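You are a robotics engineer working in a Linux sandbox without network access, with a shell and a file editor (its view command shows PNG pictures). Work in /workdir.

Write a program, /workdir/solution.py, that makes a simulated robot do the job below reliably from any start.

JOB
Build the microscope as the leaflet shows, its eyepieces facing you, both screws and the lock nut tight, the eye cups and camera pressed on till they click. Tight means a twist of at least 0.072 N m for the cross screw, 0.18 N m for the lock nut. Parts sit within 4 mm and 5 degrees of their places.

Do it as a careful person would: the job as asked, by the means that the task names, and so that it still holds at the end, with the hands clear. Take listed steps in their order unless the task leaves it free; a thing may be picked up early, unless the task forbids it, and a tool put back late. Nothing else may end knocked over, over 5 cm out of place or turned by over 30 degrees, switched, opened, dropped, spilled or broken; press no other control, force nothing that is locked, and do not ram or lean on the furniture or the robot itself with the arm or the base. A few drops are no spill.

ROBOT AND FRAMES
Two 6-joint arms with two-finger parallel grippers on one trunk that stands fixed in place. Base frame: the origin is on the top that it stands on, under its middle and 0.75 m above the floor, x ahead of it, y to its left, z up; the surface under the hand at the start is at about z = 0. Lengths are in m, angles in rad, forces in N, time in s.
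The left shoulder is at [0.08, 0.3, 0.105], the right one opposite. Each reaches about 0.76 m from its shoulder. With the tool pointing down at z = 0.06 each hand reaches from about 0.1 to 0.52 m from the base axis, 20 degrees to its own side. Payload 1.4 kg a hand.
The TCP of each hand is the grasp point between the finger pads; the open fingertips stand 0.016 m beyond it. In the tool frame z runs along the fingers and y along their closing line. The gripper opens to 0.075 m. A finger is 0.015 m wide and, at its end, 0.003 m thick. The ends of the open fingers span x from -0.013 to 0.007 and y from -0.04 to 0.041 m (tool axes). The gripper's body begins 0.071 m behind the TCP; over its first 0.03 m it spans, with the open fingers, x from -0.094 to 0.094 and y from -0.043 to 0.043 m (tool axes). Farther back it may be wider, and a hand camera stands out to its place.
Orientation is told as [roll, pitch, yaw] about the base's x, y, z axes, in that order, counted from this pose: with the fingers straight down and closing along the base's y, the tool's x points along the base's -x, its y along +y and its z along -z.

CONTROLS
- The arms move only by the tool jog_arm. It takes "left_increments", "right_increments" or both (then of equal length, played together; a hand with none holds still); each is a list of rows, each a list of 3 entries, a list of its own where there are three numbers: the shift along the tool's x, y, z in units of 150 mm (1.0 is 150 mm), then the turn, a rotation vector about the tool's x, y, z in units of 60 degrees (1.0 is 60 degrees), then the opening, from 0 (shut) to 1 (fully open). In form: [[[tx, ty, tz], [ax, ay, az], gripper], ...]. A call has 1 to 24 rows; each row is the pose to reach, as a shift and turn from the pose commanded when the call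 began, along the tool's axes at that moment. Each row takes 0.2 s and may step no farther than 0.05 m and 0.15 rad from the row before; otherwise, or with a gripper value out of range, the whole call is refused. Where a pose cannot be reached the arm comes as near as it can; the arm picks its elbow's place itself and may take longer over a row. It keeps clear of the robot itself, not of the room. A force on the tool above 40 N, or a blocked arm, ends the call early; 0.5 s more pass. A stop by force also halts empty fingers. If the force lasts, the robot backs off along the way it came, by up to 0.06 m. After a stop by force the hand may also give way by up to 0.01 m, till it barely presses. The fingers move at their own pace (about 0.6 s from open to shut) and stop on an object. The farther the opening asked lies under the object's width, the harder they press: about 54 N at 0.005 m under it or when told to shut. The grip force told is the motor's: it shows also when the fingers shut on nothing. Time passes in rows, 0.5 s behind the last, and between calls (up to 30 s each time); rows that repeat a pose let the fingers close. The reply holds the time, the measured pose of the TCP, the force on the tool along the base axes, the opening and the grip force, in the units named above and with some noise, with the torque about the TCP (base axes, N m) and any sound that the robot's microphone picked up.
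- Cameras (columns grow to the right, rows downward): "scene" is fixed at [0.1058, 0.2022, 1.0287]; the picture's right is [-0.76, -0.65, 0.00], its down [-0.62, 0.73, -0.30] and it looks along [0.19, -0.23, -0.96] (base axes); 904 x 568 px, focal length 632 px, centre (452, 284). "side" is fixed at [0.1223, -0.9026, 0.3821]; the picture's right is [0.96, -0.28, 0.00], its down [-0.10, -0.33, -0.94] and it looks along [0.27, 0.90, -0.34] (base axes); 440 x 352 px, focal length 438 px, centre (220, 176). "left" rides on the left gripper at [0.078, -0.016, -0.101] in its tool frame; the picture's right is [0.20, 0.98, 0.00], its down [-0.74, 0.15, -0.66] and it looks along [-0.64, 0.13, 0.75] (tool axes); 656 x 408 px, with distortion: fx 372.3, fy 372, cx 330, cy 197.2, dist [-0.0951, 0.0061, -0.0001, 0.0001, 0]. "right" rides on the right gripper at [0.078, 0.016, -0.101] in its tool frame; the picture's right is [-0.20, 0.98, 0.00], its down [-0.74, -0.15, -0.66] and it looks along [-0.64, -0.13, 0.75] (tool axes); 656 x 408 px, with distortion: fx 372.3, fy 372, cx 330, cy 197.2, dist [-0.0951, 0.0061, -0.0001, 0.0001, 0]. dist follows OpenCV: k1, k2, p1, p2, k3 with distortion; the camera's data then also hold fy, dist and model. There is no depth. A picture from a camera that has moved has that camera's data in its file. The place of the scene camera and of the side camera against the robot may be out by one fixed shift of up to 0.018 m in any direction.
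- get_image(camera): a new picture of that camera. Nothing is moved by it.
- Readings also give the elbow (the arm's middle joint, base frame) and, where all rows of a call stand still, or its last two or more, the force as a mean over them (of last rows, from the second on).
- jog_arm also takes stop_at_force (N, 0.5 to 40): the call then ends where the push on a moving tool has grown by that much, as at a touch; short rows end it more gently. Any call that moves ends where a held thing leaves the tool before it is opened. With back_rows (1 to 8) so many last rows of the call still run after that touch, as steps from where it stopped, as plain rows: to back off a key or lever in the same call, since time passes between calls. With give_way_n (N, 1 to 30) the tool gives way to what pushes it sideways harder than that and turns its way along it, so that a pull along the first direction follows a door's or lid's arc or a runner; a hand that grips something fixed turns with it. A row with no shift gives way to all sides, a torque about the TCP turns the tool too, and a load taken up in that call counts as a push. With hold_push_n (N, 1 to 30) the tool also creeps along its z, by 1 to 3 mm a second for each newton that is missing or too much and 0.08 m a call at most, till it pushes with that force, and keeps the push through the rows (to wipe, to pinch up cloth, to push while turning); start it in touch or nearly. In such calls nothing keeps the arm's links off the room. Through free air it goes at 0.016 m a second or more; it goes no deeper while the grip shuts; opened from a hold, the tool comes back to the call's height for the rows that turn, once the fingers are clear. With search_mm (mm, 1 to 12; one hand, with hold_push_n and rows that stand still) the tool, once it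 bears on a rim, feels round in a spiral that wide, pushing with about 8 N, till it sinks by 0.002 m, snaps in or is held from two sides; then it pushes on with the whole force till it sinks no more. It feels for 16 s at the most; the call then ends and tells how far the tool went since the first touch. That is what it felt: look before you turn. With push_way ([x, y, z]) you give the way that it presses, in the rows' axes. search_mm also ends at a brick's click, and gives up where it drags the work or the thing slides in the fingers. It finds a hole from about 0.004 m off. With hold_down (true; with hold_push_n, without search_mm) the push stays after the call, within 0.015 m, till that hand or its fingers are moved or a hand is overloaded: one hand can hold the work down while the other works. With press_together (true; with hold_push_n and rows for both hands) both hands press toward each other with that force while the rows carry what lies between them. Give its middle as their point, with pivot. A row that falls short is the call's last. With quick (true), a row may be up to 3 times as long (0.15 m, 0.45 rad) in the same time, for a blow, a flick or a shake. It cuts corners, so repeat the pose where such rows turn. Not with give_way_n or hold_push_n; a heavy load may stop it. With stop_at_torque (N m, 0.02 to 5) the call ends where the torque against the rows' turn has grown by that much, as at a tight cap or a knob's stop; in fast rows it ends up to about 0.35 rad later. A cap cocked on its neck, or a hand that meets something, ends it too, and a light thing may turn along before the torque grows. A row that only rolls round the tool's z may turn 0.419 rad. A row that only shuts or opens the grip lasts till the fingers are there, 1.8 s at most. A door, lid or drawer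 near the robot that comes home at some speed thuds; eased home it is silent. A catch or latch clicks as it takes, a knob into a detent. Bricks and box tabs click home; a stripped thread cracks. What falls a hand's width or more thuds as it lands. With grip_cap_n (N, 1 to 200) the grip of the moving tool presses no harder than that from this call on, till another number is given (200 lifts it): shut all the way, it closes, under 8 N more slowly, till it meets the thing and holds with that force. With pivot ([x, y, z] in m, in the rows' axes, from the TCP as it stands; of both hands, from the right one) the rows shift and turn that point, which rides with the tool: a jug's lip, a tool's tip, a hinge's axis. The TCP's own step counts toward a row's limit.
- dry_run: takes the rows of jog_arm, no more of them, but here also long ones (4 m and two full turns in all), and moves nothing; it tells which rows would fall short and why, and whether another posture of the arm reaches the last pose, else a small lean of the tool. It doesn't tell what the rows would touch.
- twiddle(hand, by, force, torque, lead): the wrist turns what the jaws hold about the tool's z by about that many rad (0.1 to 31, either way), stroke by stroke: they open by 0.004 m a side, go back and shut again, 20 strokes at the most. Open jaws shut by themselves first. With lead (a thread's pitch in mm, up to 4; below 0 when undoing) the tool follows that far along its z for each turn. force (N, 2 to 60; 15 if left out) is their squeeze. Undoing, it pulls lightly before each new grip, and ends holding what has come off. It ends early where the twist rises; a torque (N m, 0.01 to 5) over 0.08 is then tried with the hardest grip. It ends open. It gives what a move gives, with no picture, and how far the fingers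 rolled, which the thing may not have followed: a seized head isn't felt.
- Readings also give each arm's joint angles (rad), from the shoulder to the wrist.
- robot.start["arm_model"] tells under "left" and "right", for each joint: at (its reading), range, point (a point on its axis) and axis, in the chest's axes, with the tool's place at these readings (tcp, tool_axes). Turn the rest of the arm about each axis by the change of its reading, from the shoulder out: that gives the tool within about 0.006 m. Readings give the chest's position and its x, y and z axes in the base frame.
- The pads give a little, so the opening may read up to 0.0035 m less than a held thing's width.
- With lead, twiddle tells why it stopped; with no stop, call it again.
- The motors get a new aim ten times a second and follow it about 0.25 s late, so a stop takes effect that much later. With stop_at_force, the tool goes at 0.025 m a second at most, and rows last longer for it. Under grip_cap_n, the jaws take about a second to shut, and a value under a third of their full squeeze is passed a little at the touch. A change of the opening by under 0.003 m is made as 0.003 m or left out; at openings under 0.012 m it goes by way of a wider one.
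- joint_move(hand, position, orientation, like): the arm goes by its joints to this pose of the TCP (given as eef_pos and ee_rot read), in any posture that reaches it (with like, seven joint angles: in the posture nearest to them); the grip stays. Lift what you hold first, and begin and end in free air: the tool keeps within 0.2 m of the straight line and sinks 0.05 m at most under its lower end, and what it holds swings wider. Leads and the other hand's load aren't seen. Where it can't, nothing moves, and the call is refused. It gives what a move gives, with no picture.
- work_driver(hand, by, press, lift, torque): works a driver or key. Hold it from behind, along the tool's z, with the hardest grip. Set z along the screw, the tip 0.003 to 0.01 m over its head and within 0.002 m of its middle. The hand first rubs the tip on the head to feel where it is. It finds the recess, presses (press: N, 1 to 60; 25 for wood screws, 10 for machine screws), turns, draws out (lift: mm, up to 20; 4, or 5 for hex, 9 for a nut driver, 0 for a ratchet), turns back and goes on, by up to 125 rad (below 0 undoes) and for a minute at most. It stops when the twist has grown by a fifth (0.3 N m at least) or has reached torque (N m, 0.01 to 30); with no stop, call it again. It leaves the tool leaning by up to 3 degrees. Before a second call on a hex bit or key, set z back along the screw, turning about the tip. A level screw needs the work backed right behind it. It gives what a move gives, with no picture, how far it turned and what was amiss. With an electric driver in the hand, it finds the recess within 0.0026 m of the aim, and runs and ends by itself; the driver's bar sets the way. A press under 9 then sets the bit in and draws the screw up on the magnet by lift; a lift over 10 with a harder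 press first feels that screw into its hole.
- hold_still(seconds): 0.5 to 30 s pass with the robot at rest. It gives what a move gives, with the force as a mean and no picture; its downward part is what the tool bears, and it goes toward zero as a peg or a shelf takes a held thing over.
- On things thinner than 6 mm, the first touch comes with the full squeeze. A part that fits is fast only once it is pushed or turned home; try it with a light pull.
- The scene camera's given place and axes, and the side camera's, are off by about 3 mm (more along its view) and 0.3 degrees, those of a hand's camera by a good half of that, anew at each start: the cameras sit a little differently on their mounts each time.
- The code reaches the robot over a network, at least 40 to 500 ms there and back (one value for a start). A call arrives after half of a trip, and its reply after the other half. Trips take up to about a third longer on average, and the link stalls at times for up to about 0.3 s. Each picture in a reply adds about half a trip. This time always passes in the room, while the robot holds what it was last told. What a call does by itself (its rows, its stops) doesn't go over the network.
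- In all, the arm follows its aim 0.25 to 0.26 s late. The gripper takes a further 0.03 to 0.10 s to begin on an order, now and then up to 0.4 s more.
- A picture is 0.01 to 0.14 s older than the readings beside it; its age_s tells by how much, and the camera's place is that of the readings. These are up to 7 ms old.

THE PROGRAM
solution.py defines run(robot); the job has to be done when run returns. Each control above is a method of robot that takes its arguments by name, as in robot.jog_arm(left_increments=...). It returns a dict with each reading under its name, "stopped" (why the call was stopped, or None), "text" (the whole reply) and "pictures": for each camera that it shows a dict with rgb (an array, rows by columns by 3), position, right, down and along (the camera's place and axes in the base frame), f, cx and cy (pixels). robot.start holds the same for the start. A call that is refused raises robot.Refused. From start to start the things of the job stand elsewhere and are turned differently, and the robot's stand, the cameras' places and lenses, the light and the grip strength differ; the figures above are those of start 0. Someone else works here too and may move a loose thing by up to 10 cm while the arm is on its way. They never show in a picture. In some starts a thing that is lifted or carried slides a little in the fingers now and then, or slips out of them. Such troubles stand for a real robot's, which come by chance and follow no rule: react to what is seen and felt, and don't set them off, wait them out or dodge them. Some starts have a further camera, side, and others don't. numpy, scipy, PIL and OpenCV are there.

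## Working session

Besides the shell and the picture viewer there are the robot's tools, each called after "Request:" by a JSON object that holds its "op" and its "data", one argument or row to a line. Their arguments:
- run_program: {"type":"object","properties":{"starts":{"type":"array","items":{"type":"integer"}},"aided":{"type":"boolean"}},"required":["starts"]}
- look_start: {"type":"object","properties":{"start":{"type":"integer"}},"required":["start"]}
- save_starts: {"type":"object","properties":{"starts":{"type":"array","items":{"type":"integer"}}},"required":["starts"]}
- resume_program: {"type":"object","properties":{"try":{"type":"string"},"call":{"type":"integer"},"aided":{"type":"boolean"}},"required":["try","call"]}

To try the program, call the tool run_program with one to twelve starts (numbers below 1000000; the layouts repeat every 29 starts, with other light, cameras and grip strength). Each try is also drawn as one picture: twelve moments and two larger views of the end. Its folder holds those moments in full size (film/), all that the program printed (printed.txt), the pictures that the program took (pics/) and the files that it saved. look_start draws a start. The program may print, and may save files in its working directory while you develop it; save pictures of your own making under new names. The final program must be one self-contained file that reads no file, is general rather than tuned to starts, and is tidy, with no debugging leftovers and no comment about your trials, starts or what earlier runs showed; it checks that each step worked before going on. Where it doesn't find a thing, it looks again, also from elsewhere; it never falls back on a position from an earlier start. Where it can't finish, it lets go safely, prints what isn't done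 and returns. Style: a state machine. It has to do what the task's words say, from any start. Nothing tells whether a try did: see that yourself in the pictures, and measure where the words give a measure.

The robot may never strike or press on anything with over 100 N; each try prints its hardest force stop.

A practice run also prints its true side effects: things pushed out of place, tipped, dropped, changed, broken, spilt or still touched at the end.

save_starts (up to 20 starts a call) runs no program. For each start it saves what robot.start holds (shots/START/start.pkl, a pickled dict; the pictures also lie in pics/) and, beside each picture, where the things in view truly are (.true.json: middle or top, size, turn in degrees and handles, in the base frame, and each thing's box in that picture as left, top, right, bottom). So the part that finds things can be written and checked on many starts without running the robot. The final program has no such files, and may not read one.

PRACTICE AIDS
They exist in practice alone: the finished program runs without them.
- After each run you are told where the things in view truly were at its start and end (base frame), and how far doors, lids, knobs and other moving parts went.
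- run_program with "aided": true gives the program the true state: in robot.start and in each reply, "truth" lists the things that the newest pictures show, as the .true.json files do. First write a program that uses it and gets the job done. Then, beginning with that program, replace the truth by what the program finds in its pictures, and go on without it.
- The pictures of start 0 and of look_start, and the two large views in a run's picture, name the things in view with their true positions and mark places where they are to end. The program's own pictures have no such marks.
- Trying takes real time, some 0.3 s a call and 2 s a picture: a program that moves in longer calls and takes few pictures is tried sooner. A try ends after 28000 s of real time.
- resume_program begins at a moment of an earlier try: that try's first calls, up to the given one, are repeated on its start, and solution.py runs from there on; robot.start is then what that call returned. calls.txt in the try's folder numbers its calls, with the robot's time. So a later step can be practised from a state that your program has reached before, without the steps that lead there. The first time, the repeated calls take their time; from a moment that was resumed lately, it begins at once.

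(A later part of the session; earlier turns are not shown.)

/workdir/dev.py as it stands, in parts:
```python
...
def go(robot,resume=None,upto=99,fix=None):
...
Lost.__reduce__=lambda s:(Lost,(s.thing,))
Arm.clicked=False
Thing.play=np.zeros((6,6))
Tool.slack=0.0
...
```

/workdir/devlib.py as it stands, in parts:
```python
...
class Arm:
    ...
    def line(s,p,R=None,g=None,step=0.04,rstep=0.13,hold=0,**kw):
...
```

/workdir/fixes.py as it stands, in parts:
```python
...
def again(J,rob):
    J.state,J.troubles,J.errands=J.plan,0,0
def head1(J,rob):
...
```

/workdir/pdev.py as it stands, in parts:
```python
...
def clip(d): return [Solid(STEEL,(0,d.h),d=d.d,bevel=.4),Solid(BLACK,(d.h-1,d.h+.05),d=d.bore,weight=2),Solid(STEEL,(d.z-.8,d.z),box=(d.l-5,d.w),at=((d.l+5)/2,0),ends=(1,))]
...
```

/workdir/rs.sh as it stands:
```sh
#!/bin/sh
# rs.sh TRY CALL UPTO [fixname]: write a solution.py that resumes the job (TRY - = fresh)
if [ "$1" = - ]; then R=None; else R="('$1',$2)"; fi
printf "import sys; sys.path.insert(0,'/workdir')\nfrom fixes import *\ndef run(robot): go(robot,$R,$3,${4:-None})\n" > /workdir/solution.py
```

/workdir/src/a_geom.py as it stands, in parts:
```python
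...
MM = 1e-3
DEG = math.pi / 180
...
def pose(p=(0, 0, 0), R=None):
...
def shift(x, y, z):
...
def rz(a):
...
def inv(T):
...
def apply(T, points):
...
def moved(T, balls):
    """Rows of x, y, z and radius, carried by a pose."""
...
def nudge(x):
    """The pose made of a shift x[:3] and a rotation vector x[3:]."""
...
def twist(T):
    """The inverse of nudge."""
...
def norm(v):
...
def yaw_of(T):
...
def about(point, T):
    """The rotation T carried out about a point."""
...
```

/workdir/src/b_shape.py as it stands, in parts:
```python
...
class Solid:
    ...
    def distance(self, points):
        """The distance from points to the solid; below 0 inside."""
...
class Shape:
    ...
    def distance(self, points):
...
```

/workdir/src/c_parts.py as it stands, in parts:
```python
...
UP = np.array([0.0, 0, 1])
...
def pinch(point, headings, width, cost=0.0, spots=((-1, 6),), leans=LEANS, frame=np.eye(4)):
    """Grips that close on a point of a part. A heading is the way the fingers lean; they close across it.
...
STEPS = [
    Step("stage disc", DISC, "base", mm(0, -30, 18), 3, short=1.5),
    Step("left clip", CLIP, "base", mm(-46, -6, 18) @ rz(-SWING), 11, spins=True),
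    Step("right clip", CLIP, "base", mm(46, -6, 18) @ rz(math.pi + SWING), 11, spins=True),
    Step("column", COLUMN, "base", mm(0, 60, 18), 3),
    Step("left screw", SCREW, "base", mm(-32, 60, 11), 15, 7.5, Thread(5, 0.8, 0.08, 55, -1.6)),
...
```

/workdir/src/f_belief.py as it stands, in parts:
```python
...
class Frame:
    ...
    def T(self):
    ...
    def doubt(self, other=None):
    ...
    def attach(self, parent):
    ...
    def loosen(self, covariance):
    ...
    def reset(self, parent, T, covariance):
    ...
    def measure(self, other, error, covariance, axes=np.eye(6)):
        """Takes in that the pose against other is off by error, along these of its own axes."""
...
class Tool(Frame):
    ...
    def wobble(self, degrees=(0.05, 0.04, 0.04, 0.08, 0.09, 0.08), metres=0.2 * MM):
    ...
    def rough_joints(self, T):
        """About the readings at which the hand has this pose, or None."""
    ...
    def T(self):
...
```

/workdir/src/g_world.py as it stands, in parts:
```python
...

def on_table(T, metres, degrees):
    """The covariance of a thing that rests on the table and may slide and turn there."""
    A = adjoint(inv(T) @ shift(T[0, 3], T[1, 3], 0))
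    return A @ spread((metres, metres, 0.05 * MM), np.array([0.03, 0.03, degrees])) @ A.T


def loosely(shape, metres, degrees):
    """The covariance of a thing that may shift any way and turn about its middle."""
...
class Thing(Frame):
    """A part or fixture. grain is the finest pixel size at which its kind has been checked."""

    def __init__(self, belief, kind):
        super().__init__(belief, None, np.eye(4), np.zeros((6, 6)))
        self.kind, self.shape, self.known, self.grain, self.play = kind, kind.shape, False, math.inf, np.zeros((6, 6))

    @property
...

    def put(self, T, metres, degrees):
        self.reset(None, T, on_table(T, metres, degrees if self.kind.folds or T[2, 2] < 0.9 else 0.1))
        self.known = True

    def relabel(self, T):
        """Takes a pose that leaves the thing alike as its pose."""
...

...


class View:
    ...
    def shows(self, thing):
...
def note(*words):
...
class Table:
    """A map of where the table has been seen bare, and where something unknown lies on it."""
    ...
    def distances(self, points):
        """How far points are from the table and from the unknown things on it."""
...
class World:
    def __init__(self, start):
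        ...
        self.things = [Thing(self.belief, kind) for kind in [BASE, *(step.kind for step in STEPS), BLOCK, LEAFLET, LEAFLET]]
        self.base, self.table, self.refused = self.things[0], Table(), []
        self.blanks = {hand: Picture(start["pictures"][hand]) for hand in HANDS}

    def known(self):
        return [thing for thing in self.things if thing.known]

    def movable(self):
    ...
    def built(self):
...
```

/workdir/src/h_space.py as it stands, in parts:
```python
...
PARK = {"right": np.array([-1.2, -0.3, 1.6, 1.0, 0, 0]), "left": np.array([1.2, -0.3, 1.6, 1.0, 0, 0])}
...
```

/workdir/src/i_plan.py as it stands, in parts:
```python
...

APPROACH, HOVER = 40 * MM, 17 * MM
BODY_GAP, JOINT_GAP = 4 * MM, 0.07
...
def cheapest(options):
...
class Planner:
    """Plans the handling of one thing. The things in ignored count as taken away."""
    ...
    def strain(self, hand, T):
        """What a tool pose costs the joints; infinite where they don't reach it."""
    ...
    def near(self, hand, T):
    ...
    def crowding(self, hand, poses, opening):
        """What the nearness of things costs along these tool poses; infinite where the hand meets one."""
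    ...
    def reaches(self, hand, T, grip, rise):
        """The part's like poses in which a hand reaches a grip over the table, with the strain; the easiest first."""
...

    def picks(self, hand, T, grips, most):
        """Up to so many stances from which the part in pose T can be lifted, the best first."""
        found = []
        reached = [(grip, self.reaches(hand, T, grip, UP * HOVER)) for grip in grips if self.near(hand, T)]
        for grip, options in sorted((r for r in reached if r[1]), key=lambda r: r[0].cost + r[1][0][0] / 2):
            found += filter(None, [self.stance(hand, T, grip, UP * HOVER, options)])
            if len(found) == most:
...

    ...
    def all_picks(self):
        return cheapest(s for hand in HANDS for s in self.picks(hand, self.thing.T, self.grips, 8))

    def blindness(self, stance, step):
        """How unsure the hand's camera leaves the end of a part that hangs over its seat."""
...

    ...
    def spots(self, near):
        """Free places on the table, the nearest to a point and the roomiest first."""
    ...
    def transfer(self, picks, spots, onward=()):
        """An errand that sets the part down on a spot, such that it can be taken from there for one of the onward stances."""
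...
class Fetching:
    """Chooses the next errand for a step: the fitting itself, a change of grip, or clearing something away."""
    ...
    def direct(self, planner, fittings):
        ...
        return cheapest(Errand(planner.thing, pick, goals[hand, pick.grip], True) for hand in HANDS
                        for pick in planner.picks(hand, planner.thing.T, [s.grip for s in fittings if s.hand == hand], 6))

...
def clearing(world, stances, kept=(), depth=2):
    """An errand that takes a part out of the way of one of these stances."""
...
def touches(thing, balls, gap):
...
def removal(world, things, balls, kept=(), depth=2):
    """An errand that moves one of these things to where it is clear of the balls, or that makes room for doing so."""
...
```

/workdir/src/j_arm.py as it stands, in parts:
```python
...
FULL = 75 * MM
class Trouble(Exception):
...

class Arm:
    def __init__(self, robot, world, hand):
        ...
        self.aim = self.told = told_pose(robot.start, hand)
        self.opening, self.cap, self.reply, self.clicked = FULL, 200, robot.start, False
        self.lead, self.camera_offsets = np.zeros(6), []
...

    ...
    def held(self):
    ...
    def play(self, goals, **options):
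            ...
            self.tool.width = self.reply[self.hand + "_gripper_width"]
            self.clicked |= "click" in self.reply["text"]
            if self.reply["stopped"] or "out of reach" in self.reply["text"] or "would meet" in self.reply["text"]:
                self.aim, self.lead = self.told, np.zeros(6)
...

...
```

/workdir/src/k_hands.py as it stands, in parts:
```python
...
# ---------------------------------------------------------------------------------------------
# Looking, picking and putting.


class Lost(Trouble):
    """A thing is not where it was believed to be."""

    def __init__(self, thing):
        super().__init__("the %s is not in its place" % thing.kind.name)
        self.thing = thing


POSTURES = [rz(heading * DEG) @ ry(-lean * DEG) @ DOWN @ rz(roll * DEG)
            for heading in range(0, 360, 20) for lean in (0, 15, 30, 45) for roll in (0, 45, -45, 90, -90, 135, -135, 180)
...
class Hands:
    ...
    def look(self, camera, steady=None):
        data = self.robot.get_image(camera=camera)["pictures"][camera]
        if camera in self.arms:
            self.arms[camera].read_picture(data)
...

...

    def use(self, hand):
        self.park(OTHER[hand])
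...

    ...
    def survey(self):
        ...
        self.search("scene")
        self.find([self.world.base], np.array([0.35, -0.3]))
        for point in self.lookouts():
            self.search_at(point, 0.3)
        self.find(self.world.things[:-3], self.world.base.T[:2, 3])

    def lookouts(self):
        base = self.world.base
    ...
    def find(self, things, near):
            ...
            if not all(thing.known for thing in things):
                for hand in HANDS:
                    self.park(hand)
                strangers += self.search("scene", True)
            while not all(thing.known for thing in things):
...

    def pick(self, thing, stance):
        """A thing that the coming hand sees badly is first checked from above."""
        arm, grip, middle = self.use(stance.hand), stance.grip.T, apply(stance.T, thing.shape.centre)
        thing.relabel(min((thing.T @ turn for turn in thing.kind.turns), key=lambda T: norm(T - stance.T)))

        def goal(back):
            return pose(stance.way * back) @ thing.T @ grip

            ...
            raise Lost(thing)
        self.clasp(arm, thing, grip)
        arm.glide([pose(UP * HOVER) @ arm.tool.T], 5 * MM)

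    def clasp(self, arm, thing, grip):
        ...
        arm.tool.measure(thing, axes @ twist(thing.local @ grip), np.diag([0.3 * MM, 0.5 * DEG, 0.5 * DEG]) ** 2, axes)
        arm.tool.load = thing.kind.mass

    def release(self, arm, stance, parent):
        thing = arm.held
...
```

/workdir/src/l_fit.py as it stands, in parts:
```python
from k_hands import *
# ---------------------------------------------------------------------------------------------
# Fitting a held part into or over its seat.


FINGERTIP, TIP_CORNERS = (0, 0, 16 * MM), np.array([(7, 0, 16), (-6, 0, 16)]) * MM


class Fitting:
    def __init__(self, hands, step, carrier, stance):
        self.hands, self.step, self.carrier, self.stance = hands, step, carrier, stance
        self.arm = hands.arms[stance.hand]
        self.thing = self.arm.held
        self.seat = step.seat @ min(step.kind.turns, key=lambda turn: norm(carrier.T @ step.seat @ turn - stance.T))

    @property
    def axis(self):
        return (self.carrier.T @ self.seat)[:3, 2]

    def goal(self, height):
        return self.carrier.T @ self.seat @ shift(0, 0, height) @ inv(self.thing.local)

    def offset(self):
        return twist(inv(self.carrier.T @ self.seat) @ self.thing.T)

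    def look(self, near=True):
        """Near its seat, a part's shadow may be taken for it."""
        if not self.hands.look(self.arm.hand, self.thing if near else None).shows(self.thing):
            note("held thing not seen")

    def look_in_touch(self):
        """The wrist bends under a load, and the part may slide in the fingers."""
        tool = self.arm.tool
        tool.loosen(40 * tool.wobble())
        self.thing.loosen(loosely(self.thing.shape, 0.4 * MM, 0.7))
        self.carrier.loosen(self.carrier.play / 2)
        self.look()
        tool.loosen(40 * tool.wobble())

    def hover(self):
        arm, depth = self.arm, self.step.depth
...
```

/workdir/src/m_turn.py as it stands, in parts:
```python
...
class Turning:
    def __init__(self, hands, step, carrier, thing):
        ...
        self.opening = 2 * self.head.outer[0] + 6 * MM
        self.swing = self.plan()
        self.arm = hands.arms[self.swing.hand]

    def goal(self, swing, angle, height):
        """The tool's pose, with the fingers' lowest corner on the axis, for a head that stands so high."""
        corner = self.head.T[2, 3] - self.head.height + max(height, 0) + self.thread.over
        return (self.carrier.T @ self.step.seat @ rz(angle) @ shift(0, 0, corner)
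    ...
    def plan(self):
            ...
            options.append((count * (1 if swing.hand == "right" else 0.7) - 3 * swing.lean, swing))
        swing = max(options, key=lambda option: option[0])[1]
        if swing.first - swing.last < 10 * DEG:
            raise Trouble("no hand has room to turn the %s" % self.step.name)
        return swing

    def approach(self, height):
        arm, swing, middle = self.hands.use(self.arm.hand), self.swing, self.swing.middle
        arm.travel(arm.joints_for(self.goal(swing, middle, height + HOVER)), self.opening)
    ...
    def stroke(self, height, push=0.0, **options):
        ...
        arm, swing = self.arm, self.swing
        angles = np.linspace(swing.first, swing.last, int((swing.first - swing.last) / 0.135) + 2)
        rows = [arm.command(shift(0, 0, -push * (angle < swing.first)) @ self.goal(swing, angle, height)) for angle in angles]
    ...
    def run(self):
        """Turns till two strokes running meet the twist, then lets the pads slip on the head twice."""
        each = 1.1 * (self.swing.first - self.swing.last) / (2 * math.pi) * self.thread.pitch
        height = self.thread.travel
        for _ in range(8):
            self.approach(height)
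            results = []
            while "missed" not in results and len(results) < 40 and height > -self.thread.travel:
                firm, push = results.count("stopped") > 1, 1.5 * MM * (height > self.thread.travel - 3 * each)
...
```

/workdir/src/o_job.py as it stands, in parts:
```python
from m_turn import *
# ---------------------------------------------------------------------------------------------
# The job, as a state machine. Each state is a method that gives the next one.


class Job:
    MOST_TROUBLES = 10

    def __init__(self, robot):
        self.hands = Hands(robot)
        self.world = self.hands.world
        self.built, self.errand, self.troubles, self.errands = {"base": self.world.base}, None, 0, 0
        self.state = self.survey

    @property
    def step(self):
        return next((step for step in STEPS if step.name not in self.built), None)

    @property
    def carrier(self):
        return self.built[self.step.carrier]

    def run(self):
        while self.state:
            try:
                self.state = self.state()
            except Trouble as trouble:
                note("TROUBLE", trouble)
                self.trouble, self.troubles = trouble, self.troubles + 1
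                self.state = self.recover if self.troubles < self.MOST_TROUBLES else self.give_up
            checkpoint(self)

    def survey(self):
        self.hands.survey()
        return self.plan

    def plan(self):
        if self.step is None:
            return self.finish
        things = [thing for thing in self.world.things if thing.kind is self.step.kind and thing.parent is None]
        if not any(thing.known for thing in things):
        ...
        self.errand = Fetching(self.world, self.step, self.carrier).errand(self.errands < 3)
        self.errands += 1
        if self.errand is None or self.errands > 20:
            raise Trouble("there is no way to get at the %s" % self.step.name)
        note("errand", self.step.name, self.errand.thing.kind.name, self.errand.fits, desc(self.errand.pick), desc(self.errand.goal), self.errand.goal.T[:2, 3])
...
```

```bash
cd /workdir; python3 - <<'EOF'
from sub import sub
# ---- arm: listening, drop detection
sub('j_arm.py','''        self.opening, self.cap, self.reply, self.clicked = FULL, 200, robot.start, False''',
'''        self.opening, self.cap, self.reply, self.holding = FULL, 200, robot.start, 0.0''')
sub('j_arm.py','''            self.clicked |= "click" in self.reply["text"]
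''','''            self.world.listen(self.reply)
            if self.held and self.tool.width < self.holding - 4 * MM:
                self.aim, self.lead = self.told, np.zeros(6)
                raise Lost(self.held)
''')
sub('j_arm.py','''class Arm:''','''class Lost(Trouble):
    """A thing is not where it was believed to be."""

    def __init__(self, thing):
        super().__init__("the %s is not in its place" % thing.kind.name)
        self.thing = thing


class Arm:''')
sub('k_hands.py','''class Lost(Trouble):
    """A thing is not where it was believed to be."""

    def __init__(self, thing):
        super().__init__("the %s is not in its place" % thing.kind.name)
        self.thing = thing


''','')
sub('k_hands.py','''# Looking, picking and putting.


POSTURES''','''# Looking, picking and putting.

POSTURES''')
sub('g_world.py','''        self.base, self.table, self.refused = self.things[0], Table(), []''','''        self.base, self.table, self.refused, self.clicked = self.things[0], Table(), [], False''')
sub('g_world.py','''    def known(self):''','''    def listen(self, reply):
        self.clicked |= any(line.startswith("heard") and ("click" in line or "snap" in line) for line in reply["text"].splitlines())

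    def known(self):''')
sub('g_world.py','''        self.kind, self.shape, self.known, self.grain, self.play = kind, kind.shape, False, math.inf, np.zeros((6, 6))
''','''        self.kind, self.shape, self.known, self.grain = kind, kind.shape, False, math.inf
        self.play, self.rise = np.zeros((6, 6)), UP * HOVER
''')
sub('g_world.py','''        self.known = True

    def relabel''','''        self.known, self.rise = True, UP * HOVER

    def relabel''')
sub('g_world.py','''    """A part or fixture. grain is the finest pixel size at which its kind has been checked."""''',
'''    """A part or fixture.

    grain is the finest pixel size at which its kind has been checked, play how it may move in its seat,
    and rise the way by which it comes free."""''')
sub('g_world.py','''

def on_table(T''','''
HOVER = 17 * MM


def on_table(T''')
sub('i_plan.py','APPROACH, HOVER = 40 * MM, 17 * MM','APPROACH = 40 * MM')
sub('i_plan.py','''    def picks(self, hand, T, grips, most):
        """Up to so many stances from which the part in pose T can be lifted, the best first."""
        found = []
        reached = [(grip, self.reaches(hand, T, grip, UP * HOVER)) for grip in grips if self.near(hand, T)]''',
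'''    def picks(self, hand, T, grips, most, rise=UP * HOVER):
        """Up to so many stances from which the part in pose T can be lifted, the best first."""
        found = []
        reached = [(grip, self.reaches(hand, T, grip, rise)) for grip in grips if self.near(hand, T)]''')
sub('i_plan.py','self.stance(hand, T, grip, UP * HOVER, options)])','self.stance(hand, T, grip, rise, options)])')
sub('i_plan.py','self.picks(hand, self.thing.T, self.grips, 8))','self.picks(hand, self.thing.T, self.grips, 8, self.thing.rise))')
sub('i_plan.py','[s.grip for s in fittings if s.hand == hand], 6))','[s.grip for s in fittings if s.hand == hand], 6, planner.thing.rise))')
sub('k_hands.py','''        data = self.robot.get_image(camera=camera)["pictures"][camera]
''','''        reply = self.robot.get_image(camera=camera)
        data = reply["pictures"][camera]
        self.world.listen(reply)
''')
sub('k_hands.py','''    def pick(self, thing, stance):
        """A thing that the coming hand sees badly is first checked from above."""''','''    def pick(self, thing, stance):
        arm = self.seize(thing, stance)
        arm.tool.load = thing.kind.mass
        arm.glide([pose(thing.rise) @ arm.tool.T], 5 * MM)

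    def seize(self, thing, stance):
        """Shuts the fingers on a thing. One that the coming hand sees badly is first checked from above."""''')
sub('k_hands.py','''        self.clasp(arm, thing, grip)
        arm.glide([pose(UP * HOVER) @ arm.tool.T], 5 * MM)
''','''        self.clasp(arm, thing, grip)
        return arm
''')
sub('k_hands.py','''        arm.tool.load = thing.kind.mass

    def release''','''        arm.holding = arm.tool.width

    def release''')
open('src/l_fit.py','w').write('''from k_hands import *
# ---------------------------------------------------------------------------------------------
# Fitting a held part into or over its seat.

FINGERTIP, TIP_CORNERS = (0, 0, 16 * MM), np.array([(7, 0, 16), (-6, 0, 16)]) * MM


class Fitting:
    def __init__(self, hands, step, carrier, stance):
        self.hands, self.world, self.step, self.carrier, self.stance = hands, hands.world, step, carrier, stance
        self.arm = hands.arms[stance.hand]
        self.thing = self.arm.held
        self.seat = step.seat @ min(step.kind.turns, key=lambda turn: norm(carrier.T @ step.seat @ turn - stance.T))

    @property
    def axis(self):
        return (self.carrier.T @ self.seat)[:3, 2]

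    def goal(self, height):
        return self.carrier.T @ self.seat @ shift(0, 0, height) @ inv(self.thing.local)

    def offset(self):
        return twist(inv(self.carrier.T @ self.seat) @ self.thing.T)

    def look(self, near=True):
        """Near its seat, a part's shadow may be taken for it."""
        view = self.hands.look(self.arm.hand, self.thing if near else None)
        if not view.shows(self.thing):
            note("held thing not seen", view.quality.get(self.thing), view.amount.get(self.thing))

    def look_in_touch(self):
        """The wrist bends under a load, and the part may slide in the fingers."""
        tool = self.arm.tool
        tool.loosen(40 * tool.wobble())
        self.thing.loosen(loosely(self.thing.shape, 0.4 * MM, 0.7))
        self.carrier.loosen(self.carrier.play / 2)
        self.look()
        tool.loosen(40 * tool.wobble())

    def hover(self):
        arm, depth = self.arm, self.step.depth
        arm.glide([self.goal(depth + 4 * MM)], 4 * MM)
        self.look()
        arm.settle(self.goal(depth + 3 * MM), 0.35 * MM, self.thing.local[:3, 3], self.axis)
        note("hover", self.offset(), np.sqrt(np.diag(self.thing.doubt(self.carrier))), arm.force)

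    def press(self, push, rows, **options):
        arm = self.arm
        arm.play([arm.aim] * rows, hold_push_n=push, push_way=(arm.aim[:3, :3].T @ -self.axis).tolist(), **options)
        arm.aim, arm.lead = arm.told, np.zeros(6)

    def sunk(self):
        self.look_in_touch()
        note("seen", self.offset() - [0, 0, self.step.depth, 0, 0, 0], self.arm.force)
        return self.step.depth - self.offset()[2]

    def insert(self):
        arm, step = self.arm, self.step
        self.world.clicked = False
        arm.travel(arm.joints_for(self.goal(step.depth + HOVER)))
        self.look(False)
        arm.settle(self.goal(step.depth + HOVER), 2 * MM, self.thing.local[:3, 3], self.axis)
        for attempt in range(6):
            self.hover()
            if self.enter(attempt) and self.slide():
                return
            arm.glide([pose(self.axis * (step.depth + 4 * MM - self.offset()[2])) @ arm.tool.T], 4 * MM)
            self.look_in_touch()
        self.world.refused.append((arm.hand, arm.tool.q))
        raise Trouble("the %s does not go in" % step.name)

    def enter(self, attempt):
        """Brings the part's end into the seat. Feeling round would tip a part that is held high, so that comes later."""
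        arm, step = self.arm, self.step
        way, low = min(step.depth - step.short, 5 * MM), self.stance.grip.T[2, 3] < 45 * MM and not step.kind.squash
        if not (low and attempt):
            arm.glide([self.goal(step.depth - way - 2 * MM)], 1.5 * MM)
            note("probe", self.offset() - [0, 0, step.depth, 0, 0, 0], arm.force)
            if self.sunk() > 0.5 * way:
                return True
        if low or attempt > 1 and not step.kind.squash:
            self.press(6, 2, search_mm=4 if low else 2)
        return self.sunk() > 0.5 * way

    def slide(self):
        """Takes the part the rest of the way, and tells whether it got there."""
        arm, step = self.arm, self.step
        while self.offset()[2] > step.short + 0.02:
            height = self.offset()[2]
            arm.glide([self.goal(max(height - 0.04, step.short + 0.01))], 6 * MM)
            self.look_in_touch()
            note("slid", self.offset(), arm.force)
            if self.offset()[2] > height - 5 * MM:
                return False
        arm.glide([self.goal(step.short - 2 * MM)], 3 * MM)
        self.look_in_touch()
        note("home", self.offset(), arm.force)
        return self.offset()[2] < step.short + (5 * MM if step.clicks else 2.5 * MM)

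    def click(self):
        """Presses harder and harder till the click is heard."""
        if self.thing.kind.squash and not self.world.clicked:
            self.set_fingertips()
        for push in (6, 9, 12, 16, 22, 30):
            if not self.world.clicked:
                self.press(push, 8)
                self.look_in_touch()
                note("pressed", push, self.offset(), self.arm.force)

    def set_fingertips(self):
        """Lets go of a soft part and sets the fingertips on its rim."""
        arm = self.arm
        self.hands.release(arm, self.stance, self.carrier)
        rim = self.carrier.T @ self.seat @ shift(0, 0, self.offset()[2] + self.thing.shape.high[2])
        start = inv(rim) @ arm.tool.T
        corners = apply(start, TIP_CORNERS)
        tip = np.average(corners, 0, np.exp(-corners[:, 2] / MM))
        over, on = (rim @ pose(UP * height - tip) @ start for height in (5 * MM, 0.5 * MM))
        arm.glide([over], 4 * MM)
        arm.grip(self.stance.grip.width - 8 * MM)
        arm.settle(over, 0.7 * MM, FINGERTIP, self.axis)
        arm.glide([on], 2 * MM)

    def straighten(self):
        """Turns a part that is in its seat to the right heading."""
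        for _ in range(3):
            place = apply(self.thing.T, (0, 0, 0))
            self.arm.glide([about(place, nudge(np.r_[0, 0, 0, -self.axis * self.offset()[5]])) @ self.arm.tool.T], 2 * MM)
            self.arm.keep_aim(self.arm.tool.T)
            self.look_in_touch()
            note("straightened", self.offset(), self.arm.force)
            if abs(self.offset()[5]) < 1 * DEG:
                break

    def let_go(self):
        """A part that spins would be turned by a wrist that springs back, so the hand first eases off."""
        arm, step = self.arm, self.step
        if arm.held:
            if step.spins:
                arm.glide([pose(self.axis * 0.5 * MM) @ arm.tool.T])
            self.hands.release(arm, self.stance, self.carrier)
        self.thing.reset(self.carrier, step.seat @ shift(0, 0, step.thread.travel if step.thread else 0),
                         loosely(self.thing.shape, 1.5 * MM, np.array([2, 2, 3 if step.kind.folds else 0.1])))
        self.hands.withdraw(arm, self.stance)
''')
open('src/o_job.py','w').write('''from n_base import *
# ---------------------------------------------------------------------------------------------
# The job, as a state machine. Each state is a method that gives the next one.


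class Job:
    MOST_TROUBLES, MOST_ERRANDS, MOST_STRAIGHTENINGS = 12, 25, 4

    def __init__(self, robot):
        self.robot, self.hands = robot, Hands(robot)
        self.world = self.hands.world
        self.built, self.straightenings = {"base": self.world.base}, collections.Counter()
        self.errand = self.trouble = None
        self.troubles = self.errands = 0
        self.state = self.survey

    @property
    def step(self):
        return next((step for step in STEPS if step.name not in self.built), None)

    @property
    def carrier(self):
        return self.built[self.step.carrier]

    @property
    def parts(self):
        """The things that may serve for the step in hand."""
        return [thing for thing in self.world.things if thing.kind is self.step.kind and thing not in self.built.values()]

    @property
    def fitted(self):
        """The part that has been put in its place but not yet accepted."""
        return next((thing for thing in self.parts if thing.known and thing.parent is self.carrier), None)

    @property
    def askew(self):
        """The first step whose part has spun out of line."""
        return next((step for step in STEPS if step.spins and step.name in self.built
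                     and abs(step.offset(self.built[step.name])[5]) > 2.5 * DEG
                     and self.straightenings[step.name] < self.MOST_STRAIGHTENINGS), None)

    def run(self):
        while self.state:
            try:
                self.state = self.state()
            except (Trouble, self.robot.Refused) as trouble:
                note("TROUBLE", trouble)
                self.trouble, self.troubles = trouble, self.troubles + 1
                self.state = self.recover if self.troubles < self.MOST_TROUBLES else self.give_up
            checkpoint(self)

    def survey(self):
        self.hands.survey()
        return self.plan

    def plan(self):
        world, step = self.world, self.step
        self.need([world.base])
        if len(self.built) == 1 and abs(misheading(world.base)) > 20 * DEG:
            return self.face
        if self.askew:
            return self.straighten
        if step is None:
            return self.finish
        if self.fitted:
            return self.check
        self.need(self.parts)
        errand = step.thread and self.errands < 4 and room_to_turn(world, step, self.carrier, self.parts)
        return self.start(errand or Fetching(world, step, self.carrier).errand(self.errands < 3))

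    def need(self, things):
        if not any(thing.known for thing in things):
            self.hands.find(things[:1], things[0].T[:2, 3])
            if not things[0].known:
                raise Trouble("no %s is found" % things[0].kind.name)

    def start(self, errand):
        self.errand, self.errands = errand, self.errands + 1
        if errand is None or self.errands > self.MOST_ERRANDS:
            raise Stuck("there is no way to get at the %s" % self.step.name)
        note("errand", self.step.name, errand.thing.kind.name, errand.fits, desc(errand.pick), desc(errand.goal), errand.goal.T[:2, 3])
        return self.take

    def face(self):
        """Turns the base to face the robot, once the parts round it are cleared away."""
        facing = Facing(self.hands)
        errand = facing.clearing()
        if errand:
            return self.start(errand)
        facing.stroke()
        return self.plan

    def take(self):
        self.hands.pick(self.errand.thing, self.errand.pick)
        return self.fit if self.errand.fits else self.set_down

    def set_down(self):
        self.hands.put(self.errand.goal)
        return self.plan

    def fit(self):
        fitting = Fitting(self.hands, self.step, self.carrier, self.errand.goal)
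        fitting.insert()
        if self.step.clicks:
            fitting.click()
        fitting.let_go()
        return self.check

    def check(self):
        """Looks whether the part sits in its place. One that doesn't is taken off and fitted anew."""
        step, thing = self.step, self.fitted
        self.hands.examine(thing, step)
        offset = step.offset(thing)
        if (offset[2] > (step.thread.travel + 4 * MM if step.thread else 2.2 * MM) or norm(offset[3:5]) > (12 if step.thread else 3.5) * DEG
                or step.clicks and not self.world.clicked):
            thing.attach(None)
            thing.rise = (self.carrier.T @ step.seat)[:3, 2] * (max(step.depth - offset[2], 0) + HOVER)
            raise Trouble("the %s is not home" % step.name)
        return self.turn if step.thread else self.accept

    def turn(self):
        Turning(self.hands, self.step, self.carrier, self.fitted).run()
        return self.accept

    def accept(self):
        step, thing = self.step, self.fitted
        step.seat_in_belief(thing)
        self.built[step.name], self.troubles, self.errands = thing, 0, 0
        self.world.refused.clear()
        return self.plan

    def straighten(self):
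        step = self.askew
        thing = self.built[step.name]
        self.straightenings[step.name] += 1
        stance = Planner(self.world, thing).in_place()
        note("straighten", step.name, step.offset(thing), stance and desc(stance))
        if stance:
            self.hands.seize(thing, stance)
            fitting = Fitting(self.hands, step, self.built[step.carrier], stance)
            fitting.straighten()
            fitting.let_go()
            self.hands.examine(thing, step)
            step.seat_in_belief(thing)
        return self.plan

    def recover(self):
        if isinstance(self.trouble, Lost):
            self.seek(self.trouble.thing)
        elif isinstance(self.trouble, Stuck):
            self.world.refused.clear()
            self.hands.look_round()
        self.empty_hands()
        return self.plan

    def seek(self, thing):
        if thing not in self.built.values():
            self.hands.forget(thing)
            self.hands.find([thing], thing.T[:2, 3])

    def empty_hands(self):
        """Puts a held part back where it came from; a built one is let go where it is."""
        for arm in self.hands.arms.values():
            step = next((step for step in STEPS if arm.held and self.built.get(step.name) is arm.held), None)
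            if step:
                arm.held.attach(self.built[step.carrier])
                arm.grip(min(arm.tool.width + 7 * MM, FULL))
            elif arm.held:
                self.hands.put_away(arm, self.errand.pick)

    def give_up(self):
        for action in (self.empty_hands, self.hands.lower_and_open, self.hands.park_both):
            with contextlib.suppress(Trouble, self.robot.Refused):
                action()
        print("Stopped because %s. Not done: %s." % (self.trouble, ", ".join(step.name for step in STEPS if step.name not in self.built)
                                                     or "clearing the hands"))
        return None

    def finish(self):
        self.hands.park_both()
        askew = [step.name for step in STEPS if step.spins and abs(step.offset(self.built[step.name])[5]) > 5 * DEG]
        print("Not done: straightening the %s." % ", ".join(askew) if askew else "The microscope is built.")
        return None


def run(robot):
    Job(robot).run()


def checkpoint(job):
    pass


def desc(stance):
    return ""
''')
sub('j_arm.py','''class Lost(Trouble):''','''class Stuck(Trouble):
    """No way to go on is found among the things as they are believed to stand."""


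class Lost(Trouble):''')
sub('c_parts.py','''

SWING =''','''
    def offset(self, thing):
        """How far a thing on the carrier is off its place."""
        return min((twist(inv(self.seat @ turn) @ thing.local) for turn in self.kind.turns), key=lambda x: abs(x[5]))

    def seat_in_belief(self, thing):
        thing.measure(thing.parent, -self.offset(thing) * (1, 1, 1, 1, 1, bool(self.kind.folds)), self.play)
        thing.play = self.play


SWING =''')
sub('i_plan.py','''    def blindness(self''','''    def in_place(self):
        """The best stance at a part that is only to be turned where it sits."""
        return next(iter(cheapest(s for hand in HANDS for s in self.picks(hand, self.thing.T, self.grips, 12, UP * MM))), None)

    def blindness(self''')
sub('k_hands.py','''    def use(self, hand):''','''    def park_both(self):
        for hand in sorted(HANDS, key=lambda hand: -norm(self.arms[hand].tool.q - PARK[hand])):
            self.park(hand)

    def use(self, hand):''')
sub('k_hands.py','''                for hand in HANDS:
                    self.park(hand)
''','''                self.park_both()
''')
sub('k_hands.py','''        self.find([self.world.base], np.array([0.35, -0.3]))
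        for point in self.lookouts():
''','''        self.find([self.world.base], np.array([0.35, -0.3]))
        self.look_round()

    def look_round(self):
        for point in self.lookouts():
''')
sub('k_hands.py','''    def pick(self, thing, stance):''','''    def forget(self, thing):
        """Takes a thing to be somewhere on the table near where it was. A hand that had it opens."""
        arm = next((arm for arm in self.arms.values() if arm.held is thing), None)
        thing.attach(None)
        thing.known = False
        if arm:
            arm.tool.load = 0.0
            arm.grip(min(arm.holding + 7 * MM, FULL))

    def examine(self, thing, step):
        """Looks at a fitted part till it has been seen well. The height of a shallow one shows only from the side."""
        middle, best = apply(thing.T, thing.shape.centre), 0.0
        hand = max(HANDS, key=lambda hand: norm(self.arms[hand].tool.q - PARK[hand]))
        for other in self.world.built():
            other.loosen(other.play * np.outer(*[np.eye(6)[5]] * 2) / 4)
        for k, wish in enumerate((None, lambda ray: abs(ray[2] + 0.3), lambda ray: abs(ray[2] + 0.8) + abs(ray[1] - 0.4),
                                  lambda ray: abs(ray[2] + 0.5) + abs(ray[1] + 0.6))):
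            view = self.inspect(middle, wish) if wish else self.look(hand)
            best = max(best, view.quality.get(thing, 0.0))
            note("result", view.quality.get(thing), view.amount.get(thing), step.offset(thing), np.sqrt(np.diag(thing.doubt(thing.parent))))
            if view.shows(thing) and (k or step.depth > 5 * MM):
                return
        if best < 0.3:
            raise Lost(thing)

    def pick(self, thing, stance):''')
open('src/k_hands.py','a').write('''
    def put_away(self, arm, pick):
        """Sets the held thing down on the nearest free spot."""
        planner = Planner(self.world, arm.held)
        errand = planner.transfer([pick], planner.spots(pick.T[:3, 3]))
        if errand is None:
            raise Stuck("there is no place to put the %s down" % arm.held.kind.name)
        self.put(errand.goal)

    def lower_and_open(self):
        """The last resort: a held thing is lowered till it rests on something, and let go."""
        for arm in self.arms.values():
            if arm.held:
                drop = apply(arm.held.T, arm.held.kind.skin)[:, 2].min()
                arm.glide([shift(0, 0, -drop) @ arm.tool.T], 5 * MM, stop_at_force=10)
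                self.forget(arm.held)
''')
EOF
head -12 src/a_geom.py; python3 - <<'EOF'
import json,glob
for s in (7,18,23):
    print(s,sorted(glob.glob(f'/workdir/shots/{s}/pics/*.png')))
EOF
```

```text
import copy
import functools
import math

import cv2
import numpy as np

MM = 1e-3
DEG = math.pi / 180


# ---------------------------------------------------------------------------------------------
7 ['/workdir/shots/7/pics/000_left.png', '/workdir/shots/7/pics/000_right.png', '/workdir/shots/7/pics/000_scene.png', '/workdir/shots/7/pics/000_side.png']
18 ['/workdir/shots/18/pics/000_left.png', '/workdir/shots/18/pics/000_right.png', '/workdir/shots/18/pics/000_scene.png', '/workdir/shots/18/pics/000_side.png']
23 ['/workdir/shots/23/pics/000_left.png', '/workdir/shots/23/pics/000_right.png', '/workdir/shots/23/pics/000_scene.png', '/workdir/shots/23/pics/000_side.png']
```

```bash
cd /workdir; python3 - <<'EOF'
import json,glob,cv2,numpy as np
ims=[]
for s in (7,18,23):
    d={}
    for f in glob.glob(f'/workdir/shots/{s}/pics/*.true.json'):
        x=json.load(open(f)); x=x if isinstance(x,list) else x['things']
        for t in x: d[(t['name'],tuple(t['centre']))]=t
    b=next(t for t in d.values() if t['name']=='microscope base')
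    print(s,b['centre'],b['yaw'],sorted((round(1000*float(np.hypot(t['centre'][0]-b['centre'][0],t['centre'][1]-b['centre'][1]))),t['name']) for t in d.values())[1:8])
    im=cv2.imread(f'/workdir/shots/{s}/pics/000_scene.png'); bx=json.load(open(f'/workdir/shots/{s}/pics/000_scene.true.json')); bx=bx if isinstance(bx,list) else bx['things']
    B=next(t for t in bx if t['name']=='microscope base')['box']; cx,cy=(B[0]+B[2])//2,(B[1]+B[3])//2; r=int(1.5*max(B[2]-B[0],B[3]-B[1]))
    im=cv2.copyMakeBorder(im,r,r,r,r,0)[cy:cy+2*r,cx:cx+2*r]; ims.append(cv2.resize(im,(460,460),interpolation=cv2.INTER_CUBIC))
cv2.imwrite('v/a.png',np.hstack(ims))
EOF
```

```text
7 [0.399, -0.287, 0.015] -1.0 [(167, 'cross screw'), (171, 'eyepiece'), (180, 'zoom barrel'), (182, 'upright column'), (197, 'camera tube'), (252, 'stage disc'), (254, 'stage clip')]
18 [0.404, -0.386, 0.015] 0.0 [(169, 'eyepiece'), (197, 'zoom barrel'), (215, 'short spacer'), (219, 'eyepiece'), (223, 'ring lamp'), (240, 'stage clip'), (246, 'cross screw')]
23 [0.392, -0.076, 0.015] 87.0 [(162, 'zoom barrel'), (189, 'stage clip'), (214, 'ring lamp'), (232, 'stage disc'), (239, 'eyepiece'), (249, 'short spacer'), (260, 'stage clip')]
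```

View /workdir/v/a.png

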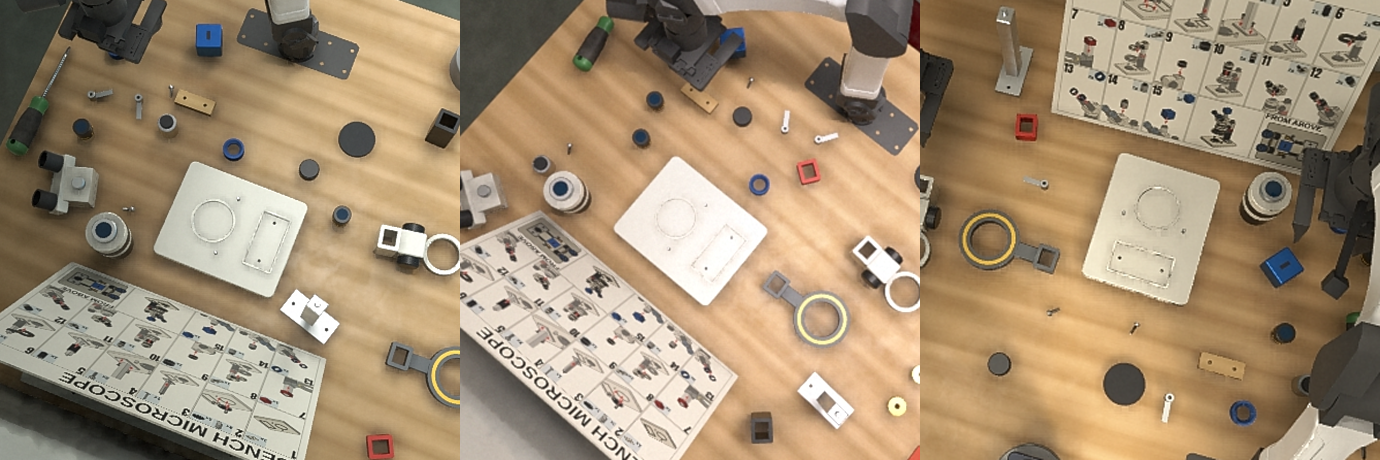

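```bash
cd /workdir; python3 - <<'EOF'
from sub import sub
sub('a_geom.py','import copy\n','import collections\nimport contextlib\nimport copy\n')
open('src/n_base.py','w').write('''from m_turn import *
# ---------------------------------------------------------------------------------------------
# Turning the base on the table. The fingertips pinch the low frame that takes the column's foot.

FRAME_GRIPS = pinch((0, 60, 18), ENDS, 47, spots=((-6, 16), (7, 16)), leans=(0, 12, 24))
BASE_RIM = np.array([(x, y, 12, 11) for x in np.linspace(-69.5, 69.5, 9) for y in np.linspace(-89.5, 89.5, 11)]) * MM


def misheading(base):
    """The turn that makes the base face the robot."""
    return (math.pi / 2 - yaw_of(base.T)) % (2 * math.pi) - math.pi


class Facing:
    OPENING = 63 * MM

    def __init__(self, hands):
        self.hands, self.world, self.base = hands, hands.world, hands.world.base
        self.loose = self.world.movable()
        self.planner = Planner(self.world, self.base, self.loose)
        options = [(self.cost(poses), poses) for poses in self.courses()]
        cost, self.poses = min(options, key=lambda option: option[0])
        if cost == math.inf:
            raise Stuck("there is no room to turn the base")
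        self.hand, self.grip, self.count = max(self.holds(), key=lambda hold: hold[2] - 5 * hold[1].lean * DEG - (hold[0] == "left"))

    def courses(self):
        """Lists of poses by which the base first slides, then turns."""
        T, angle = self.base.T, misheading(self.base)
        for x in (0.32, 0.34, 0.36, np.clip(T[0, 3], 0.31, 0.37)):
            for dy in (0, -0.02, 0.02, -0.04, 0.04):
                way = np.array([x - T[0, 3], dy, 0])
                slid = [pose(way * s) @ T for s in np.linspace(0, 1, round(norm(way) / 0.01) + 1)]
                for turn in [angle] + [angle - math.copysign(2 * math.pi, angle)] * (abs(angle) > 2.5):
                    yield slid + [slid[-1] @ rz(a) for a in np.linspace(0, turn, int(abs(turn) / 0.08) + 2)[1:]]

    def swept(self, poses):
        return np.vstack([moved(T, BASE_RIM) for T in poses[::-2]])

    def cost(self, poses):
        balls = self.swept(poses)
        room = min(self.world.table.distances(balls[:, :3] + UP * 0.015).min() - 0.011,
                   *(shape.distance(apply(inv(T), balls[:, :3])).min() - 0.011 for shape, T in self.planner.others + ROBOT))
        return math.inf if room < 6 * MM else sum(touches(thing, balls, 0.012) for thing in self.loose) + 0.05 * len(poses) + 0.03 / room

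    def holds(self):
        """For each hand and grip, through how many of the poses it can go."""
        for hand in HANDS:
            for grip in FRAME_GRIPS:
                if apply(grip.T, TIP_CORNERS)[:, 2].min() > 17.9 * MM:
                    poses = [[shift(0, 0, z) @ T @ grip.T for z in (0, APPROACH)] for T in self.poses]
                    free = [all(self.planner.strain(hand, T) < math.inf for T in pair)
                            and self.planner.crowding(hand, pair, self.OPENING) < math.inf for pair in poses]
                    yield hand, grip, (free + [False]).index(False)

    def clearing(self):
        """An errand that takes a part out of the way of the base or the hand, if one is in it."""
        tool = self.world.tools[self.hand]
        balls = np.vstack([self.swept(self.poses)] + [tool.balls(tool.rough_joints(T @ self.grip.T), self.OPENING) for T in self.poses[:self.count:2]])
        things = [thing for thing in self.loose if touches(thing, balls, 0.01)]
        errand = removal(self.world, things, balls)
        if self.count < 4 or things and not errand:
            raise Stuck("there is no room to turn the base")
        return errand

    def stroke(self):
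        """Takes the base as far along its course as the hand can go."""
        arm, base, grip = self.hands.use(self.hand), self.base, self.grip.T
        arm.travel(arm.joints_for(shift(0, 0, APPROACH) @ base.T @ grip), self.OPENING)
        for height in (15 * MM, 4 * MM):
            if not self.hands.look(arm.hand).shows(base):
                raise Lost(base)
            arm.glide([shift(0, 0, height) @ base.T @ grip], 5 * MM)
            arm.settle(shift(0, 0, height) @ base.T @ grip, 1 * MM)
        arm.glide([shift(0, 0, -0.8 * MM) @ base.T @ grip], 2 * MM)
        width = arm.grip(0, 200)
        note("base grip", width, arm.force, self.count, len(self.poses))
        if abs(width - self.grip.width) < 4 * MM:
            held = inv(base.T) @ arm.tool.T @ shift(0, 0, 0.5 * MM)
            arm.glide([T @ held for T in self.poses[1:self.count]], 0.011)
            note("base turned", arm.tool.width, arm.force, np.array(arm.reply[arm.hand + "_wrist_torque"]), twist(inv(self.poses[self.count - 1] @ held) @ arm.tool.T))
            T = arm.tool.T @ inv(held)
            base.put(shift(*T[:2, 3], 0) @ rz(yaw_of(T)), 3 * MM, 3)
            arm.glide([arm.tool.T])
        arm.grip(self.OPENING)
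        arm.glide([shift(0, 0, APPROACH) @ arm.tool.T], 8 * MM)
        if not self.hands.look(arm.hand).shows(base):
            raise Lost(base)
''')
sub('m_turn.py','''        self.swing = self.plan()
        self.arm = hands.arms[self.swing.hand]
''','''        self.swing = self.arm = None
''')
sub('m_turn.py','''    @property
    def middle(self):
        return (self.first + self.last) / 2
''','''    @property
    def middle(self):
        return (self.first + self.last) / 2

    @property
    def size(self):
        return self.first - self.last
''')
sub('m_turn.py','''    def plan(self):
        """The swing that is longest, and easy on the joints."""
        planner, angles, options = Planner(self.hands.world, self.thing), np.arange(360, 0, -4) * DEG, []
''','''    def plan(self, ignored=()):
        """The swing that is longest, and easy on the joints."""
        planner, angles, options = Planner(self.hands.world, self.thing, ignored), np.arange(360, 0, -4) * DEG, []
''')
sub('m_turn.py','''        swing = max(options, key=lambda option: option[0])[1]
        if swing.first - swing.last < 10 * DEG:
            raise Trouble("no hand has room to turn the %s" % self.step.name)
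        return swing
''','''        return max(options, key=lambda option: option[0])[1]

    def clearing(self):
        """An errand that takes a part away, if that makes the swing much longer."""
        world = self.hands.world
        loose, now = world.movable(), self.plan()
        swing = now if now.size > 50 * DEG else self.plan(loose)
        note("swing", now.size / DEG, swing.size / DEG)
        if now.size > 0.6 * swing.size:
            return None
        tool = world.tools[swing.hand]
        balls = np.vstack([tool.balls(tool.rough_joints(self.goal(swing, angle, 2 * MM)), self.opening + 7 * MM)
                           for angle in np.linspace(swing.first, swing.last, 8)])
        return removal(world, [thing for thing in loose if thing is not self.thing and touches(thing, balls, BODY_GAP)], balls)
''')
sub('m_turn.py','int((swing.first - swing.last) / 0.135)','int(swing.size / 0.135)')
sub('m_turn.py','''        each = 1.1 * (self.swing.first - self.swing.last) / (2 * math.pi) * self.thread.pitch
''','''        self.swing = self.plan()
        if self.swing.size < 10 * DEG:
            raise Stuck("no hand has room to turn the %s" % self.step.name)
        self.arm = self.hands.use(self.swing.hand)
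        each = 1.1 * self.swing.size / (2 * math.pi) * self.thread.pitch
''')
sub('m_turn.py','arm, swing, middle = self.hands.use(self.arm.hand), self.swing, self.swing.middle','arm, swing, middle = self.arm, self.swing, self.swing.middle')
sub('m_turn.py','''        height = self.thread.travel
        for _ in range(8):''','''        height = float(np.clip(self.step.offset(self.thing)[2], 0, self.thread.travel)) if again else self.thread.travel
        for _ in range(8):''')
sub('m_turn.py','    def run(self):','    def run(self, again):')
sub('m_turn.py','and height > -self.thread.travel:','and height > -2 * self.thread.travel:')
sub('o_job.py','''        errand = step.thread and self.errands < 4 and room_to_turn(world, step, self.carrier, self.parts)
''','''        errand = step.thread and self.errands < 4 and Turning(self.hands, step, self.carrier, self.parts[0]).clearing()
''')
sub('o_job.py','self.fitted).run()','self.fitted).run(self.trouble is not None)')
sub('o_job.py','''        self.built[step.name], self.troubles, self.errands = thing, 0, 0
''','''        self.built[step.name], self.trouble, self.troubles, self.errands = thing, None, 0, 0
''')
sub('o_job.py','''        fitting.let_go()
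        return self.check
''','''        fitting.let_go()
        self.trouble = None
        return self.check
''')
sub('o_job.py','''        if thing not in self.built.values():
            self.hands.forget(thing)''','''        if thing not in self.built.values() or len(self.built) == 1:
            self.hands.forget(thing)''')
sub('o_job.py','''        facing.stroke()
''','''        self.errands += 1
        facing.stroke()
''')
sub('o_job.py','if len(self.built) == 1 and abs(misheading(world.base)) > 20 * DEG:','if len(self.built) == 1 and abs(misheading(world.base)) > 16 * DEG and self.errands < self.MOST_ERRANDS:')
sub('./dev.py','Arm.clicked=False\n','Arm.holding=0.0\nWorld.clicked=False\nThing.rise=UP*HOVER\n')
sub('./fixes.py','''    J.state,J.troubles,J.errands=J.plan,0,0''','''    J.state,J.troubles,J.errands,J.robot=J.plan,0,0,rob; J.__dict__.setdefault('straightenings',collections.Counter())''')
EOF
./rs.sh 044_start1 1023 99 head2
```

```text
(no output)
```

Request:
{"op": "resume_program", "data": {
  "try": "044_start1",
  "call": 1023,
  "aided": true
}}

```text
start 1: the program ran to its end; ended at 3605 s after 678 calls; force stops 1, the hardest at 40 N; side effects: none; picture: runs/051_start1/film.png
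truly, at the start (base frame, m): microscope base middle [0.361, -0.376, 0.015], turned -92.0 degrees; stage disc middle [0.166, -0.244, 0.004], turned 85.0 degrees; stage clip middle [0.087, -0.442, 0.009], turned -126.0 degrees; stage clip middle [0.15, -0.45, 0.009], turned 165.0 degrees; upright column middle [0.607, -0.025, 0.089], turned -122.0 degrees; long spacer middle [0.137, -0.125, 0.035], turned 121.0 degrees; ring lamp middle [0.422, -0.201, 0.01], turned 177.0 degrees; short spacer middle [0.478, -0.041, 0.01], turned 79.0 degrees; focus arm middle [0.253, -0.194, 0.025], turned -179.0 degrees; zoom barrel middle [0.471, -0.511, 0.051], turned 90.0 degrees; binocular head middle [0.546, -0.698, 0.031], turned 175.0 degrees; eyepiece middle [0.214, -0.631, 0.022], turned -93.0 degrees; eyepiece middle [0.41, -0.546, 0.022], turned -99.0 degrees; camera tube middle [0.3, -0.55, 0.021], turned 162.0 degrees; cross screw middle [0.517, -0.628, 0.004], turned 10.0 degrees; cross screw middle [0.31, -0.627, 0.004], turned 24.0 degrees
truly, at the end (base frame, m): microscope base middle [0.361, -0.376, 0.015], turned -92.0 degrees; stage disc middle [0.331, -0.375, 0.022], turned 80.0 degrees; stage clip middle [0.35, -0.342, 0.027], turned -119.0 degrees; stage clip middle [0.348, -0.409, 0.027], turned 116.0 degrees; upright column middle [0.421, -0.379, 0.107], turned 88.0 degrees; long spacer middle [0.421, -0.379, 0.061], turned 88.0 degrees; ring lamp middle [0.362, -0.377, 0.106], turned -92.0 degrees; short spacer middle [0.421, -0.379, 0.126], turned 88.0 degrees; focus arm middle [0.369, -0.377, 0.161], turned -92.0 degrees; zoom barrel middle [0.332, -0.375, 0.159], turned 86.0 degrees; binocular head middle [0.321, -0.375, 0.231], turned -93.0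 degrees; eyepiece middle [0.287, -0.342, 0.253], turned -59.0 degrees; eyepiece middle [0.285, -0.404, 0.253], turned 98.0 degrees; camera tube middle [0.3, -0.55, 0.021], turned 162.0 degrees; cross screw middle [0.422, -0.346, 0.02], turned 85.0 degrees; lock nut middle [0.421, -0.379, 0.194], turned -102.0 degrees
Stopped because the left arm was stopped on its way. Not done: right eye cup, camera tube, camera.
```

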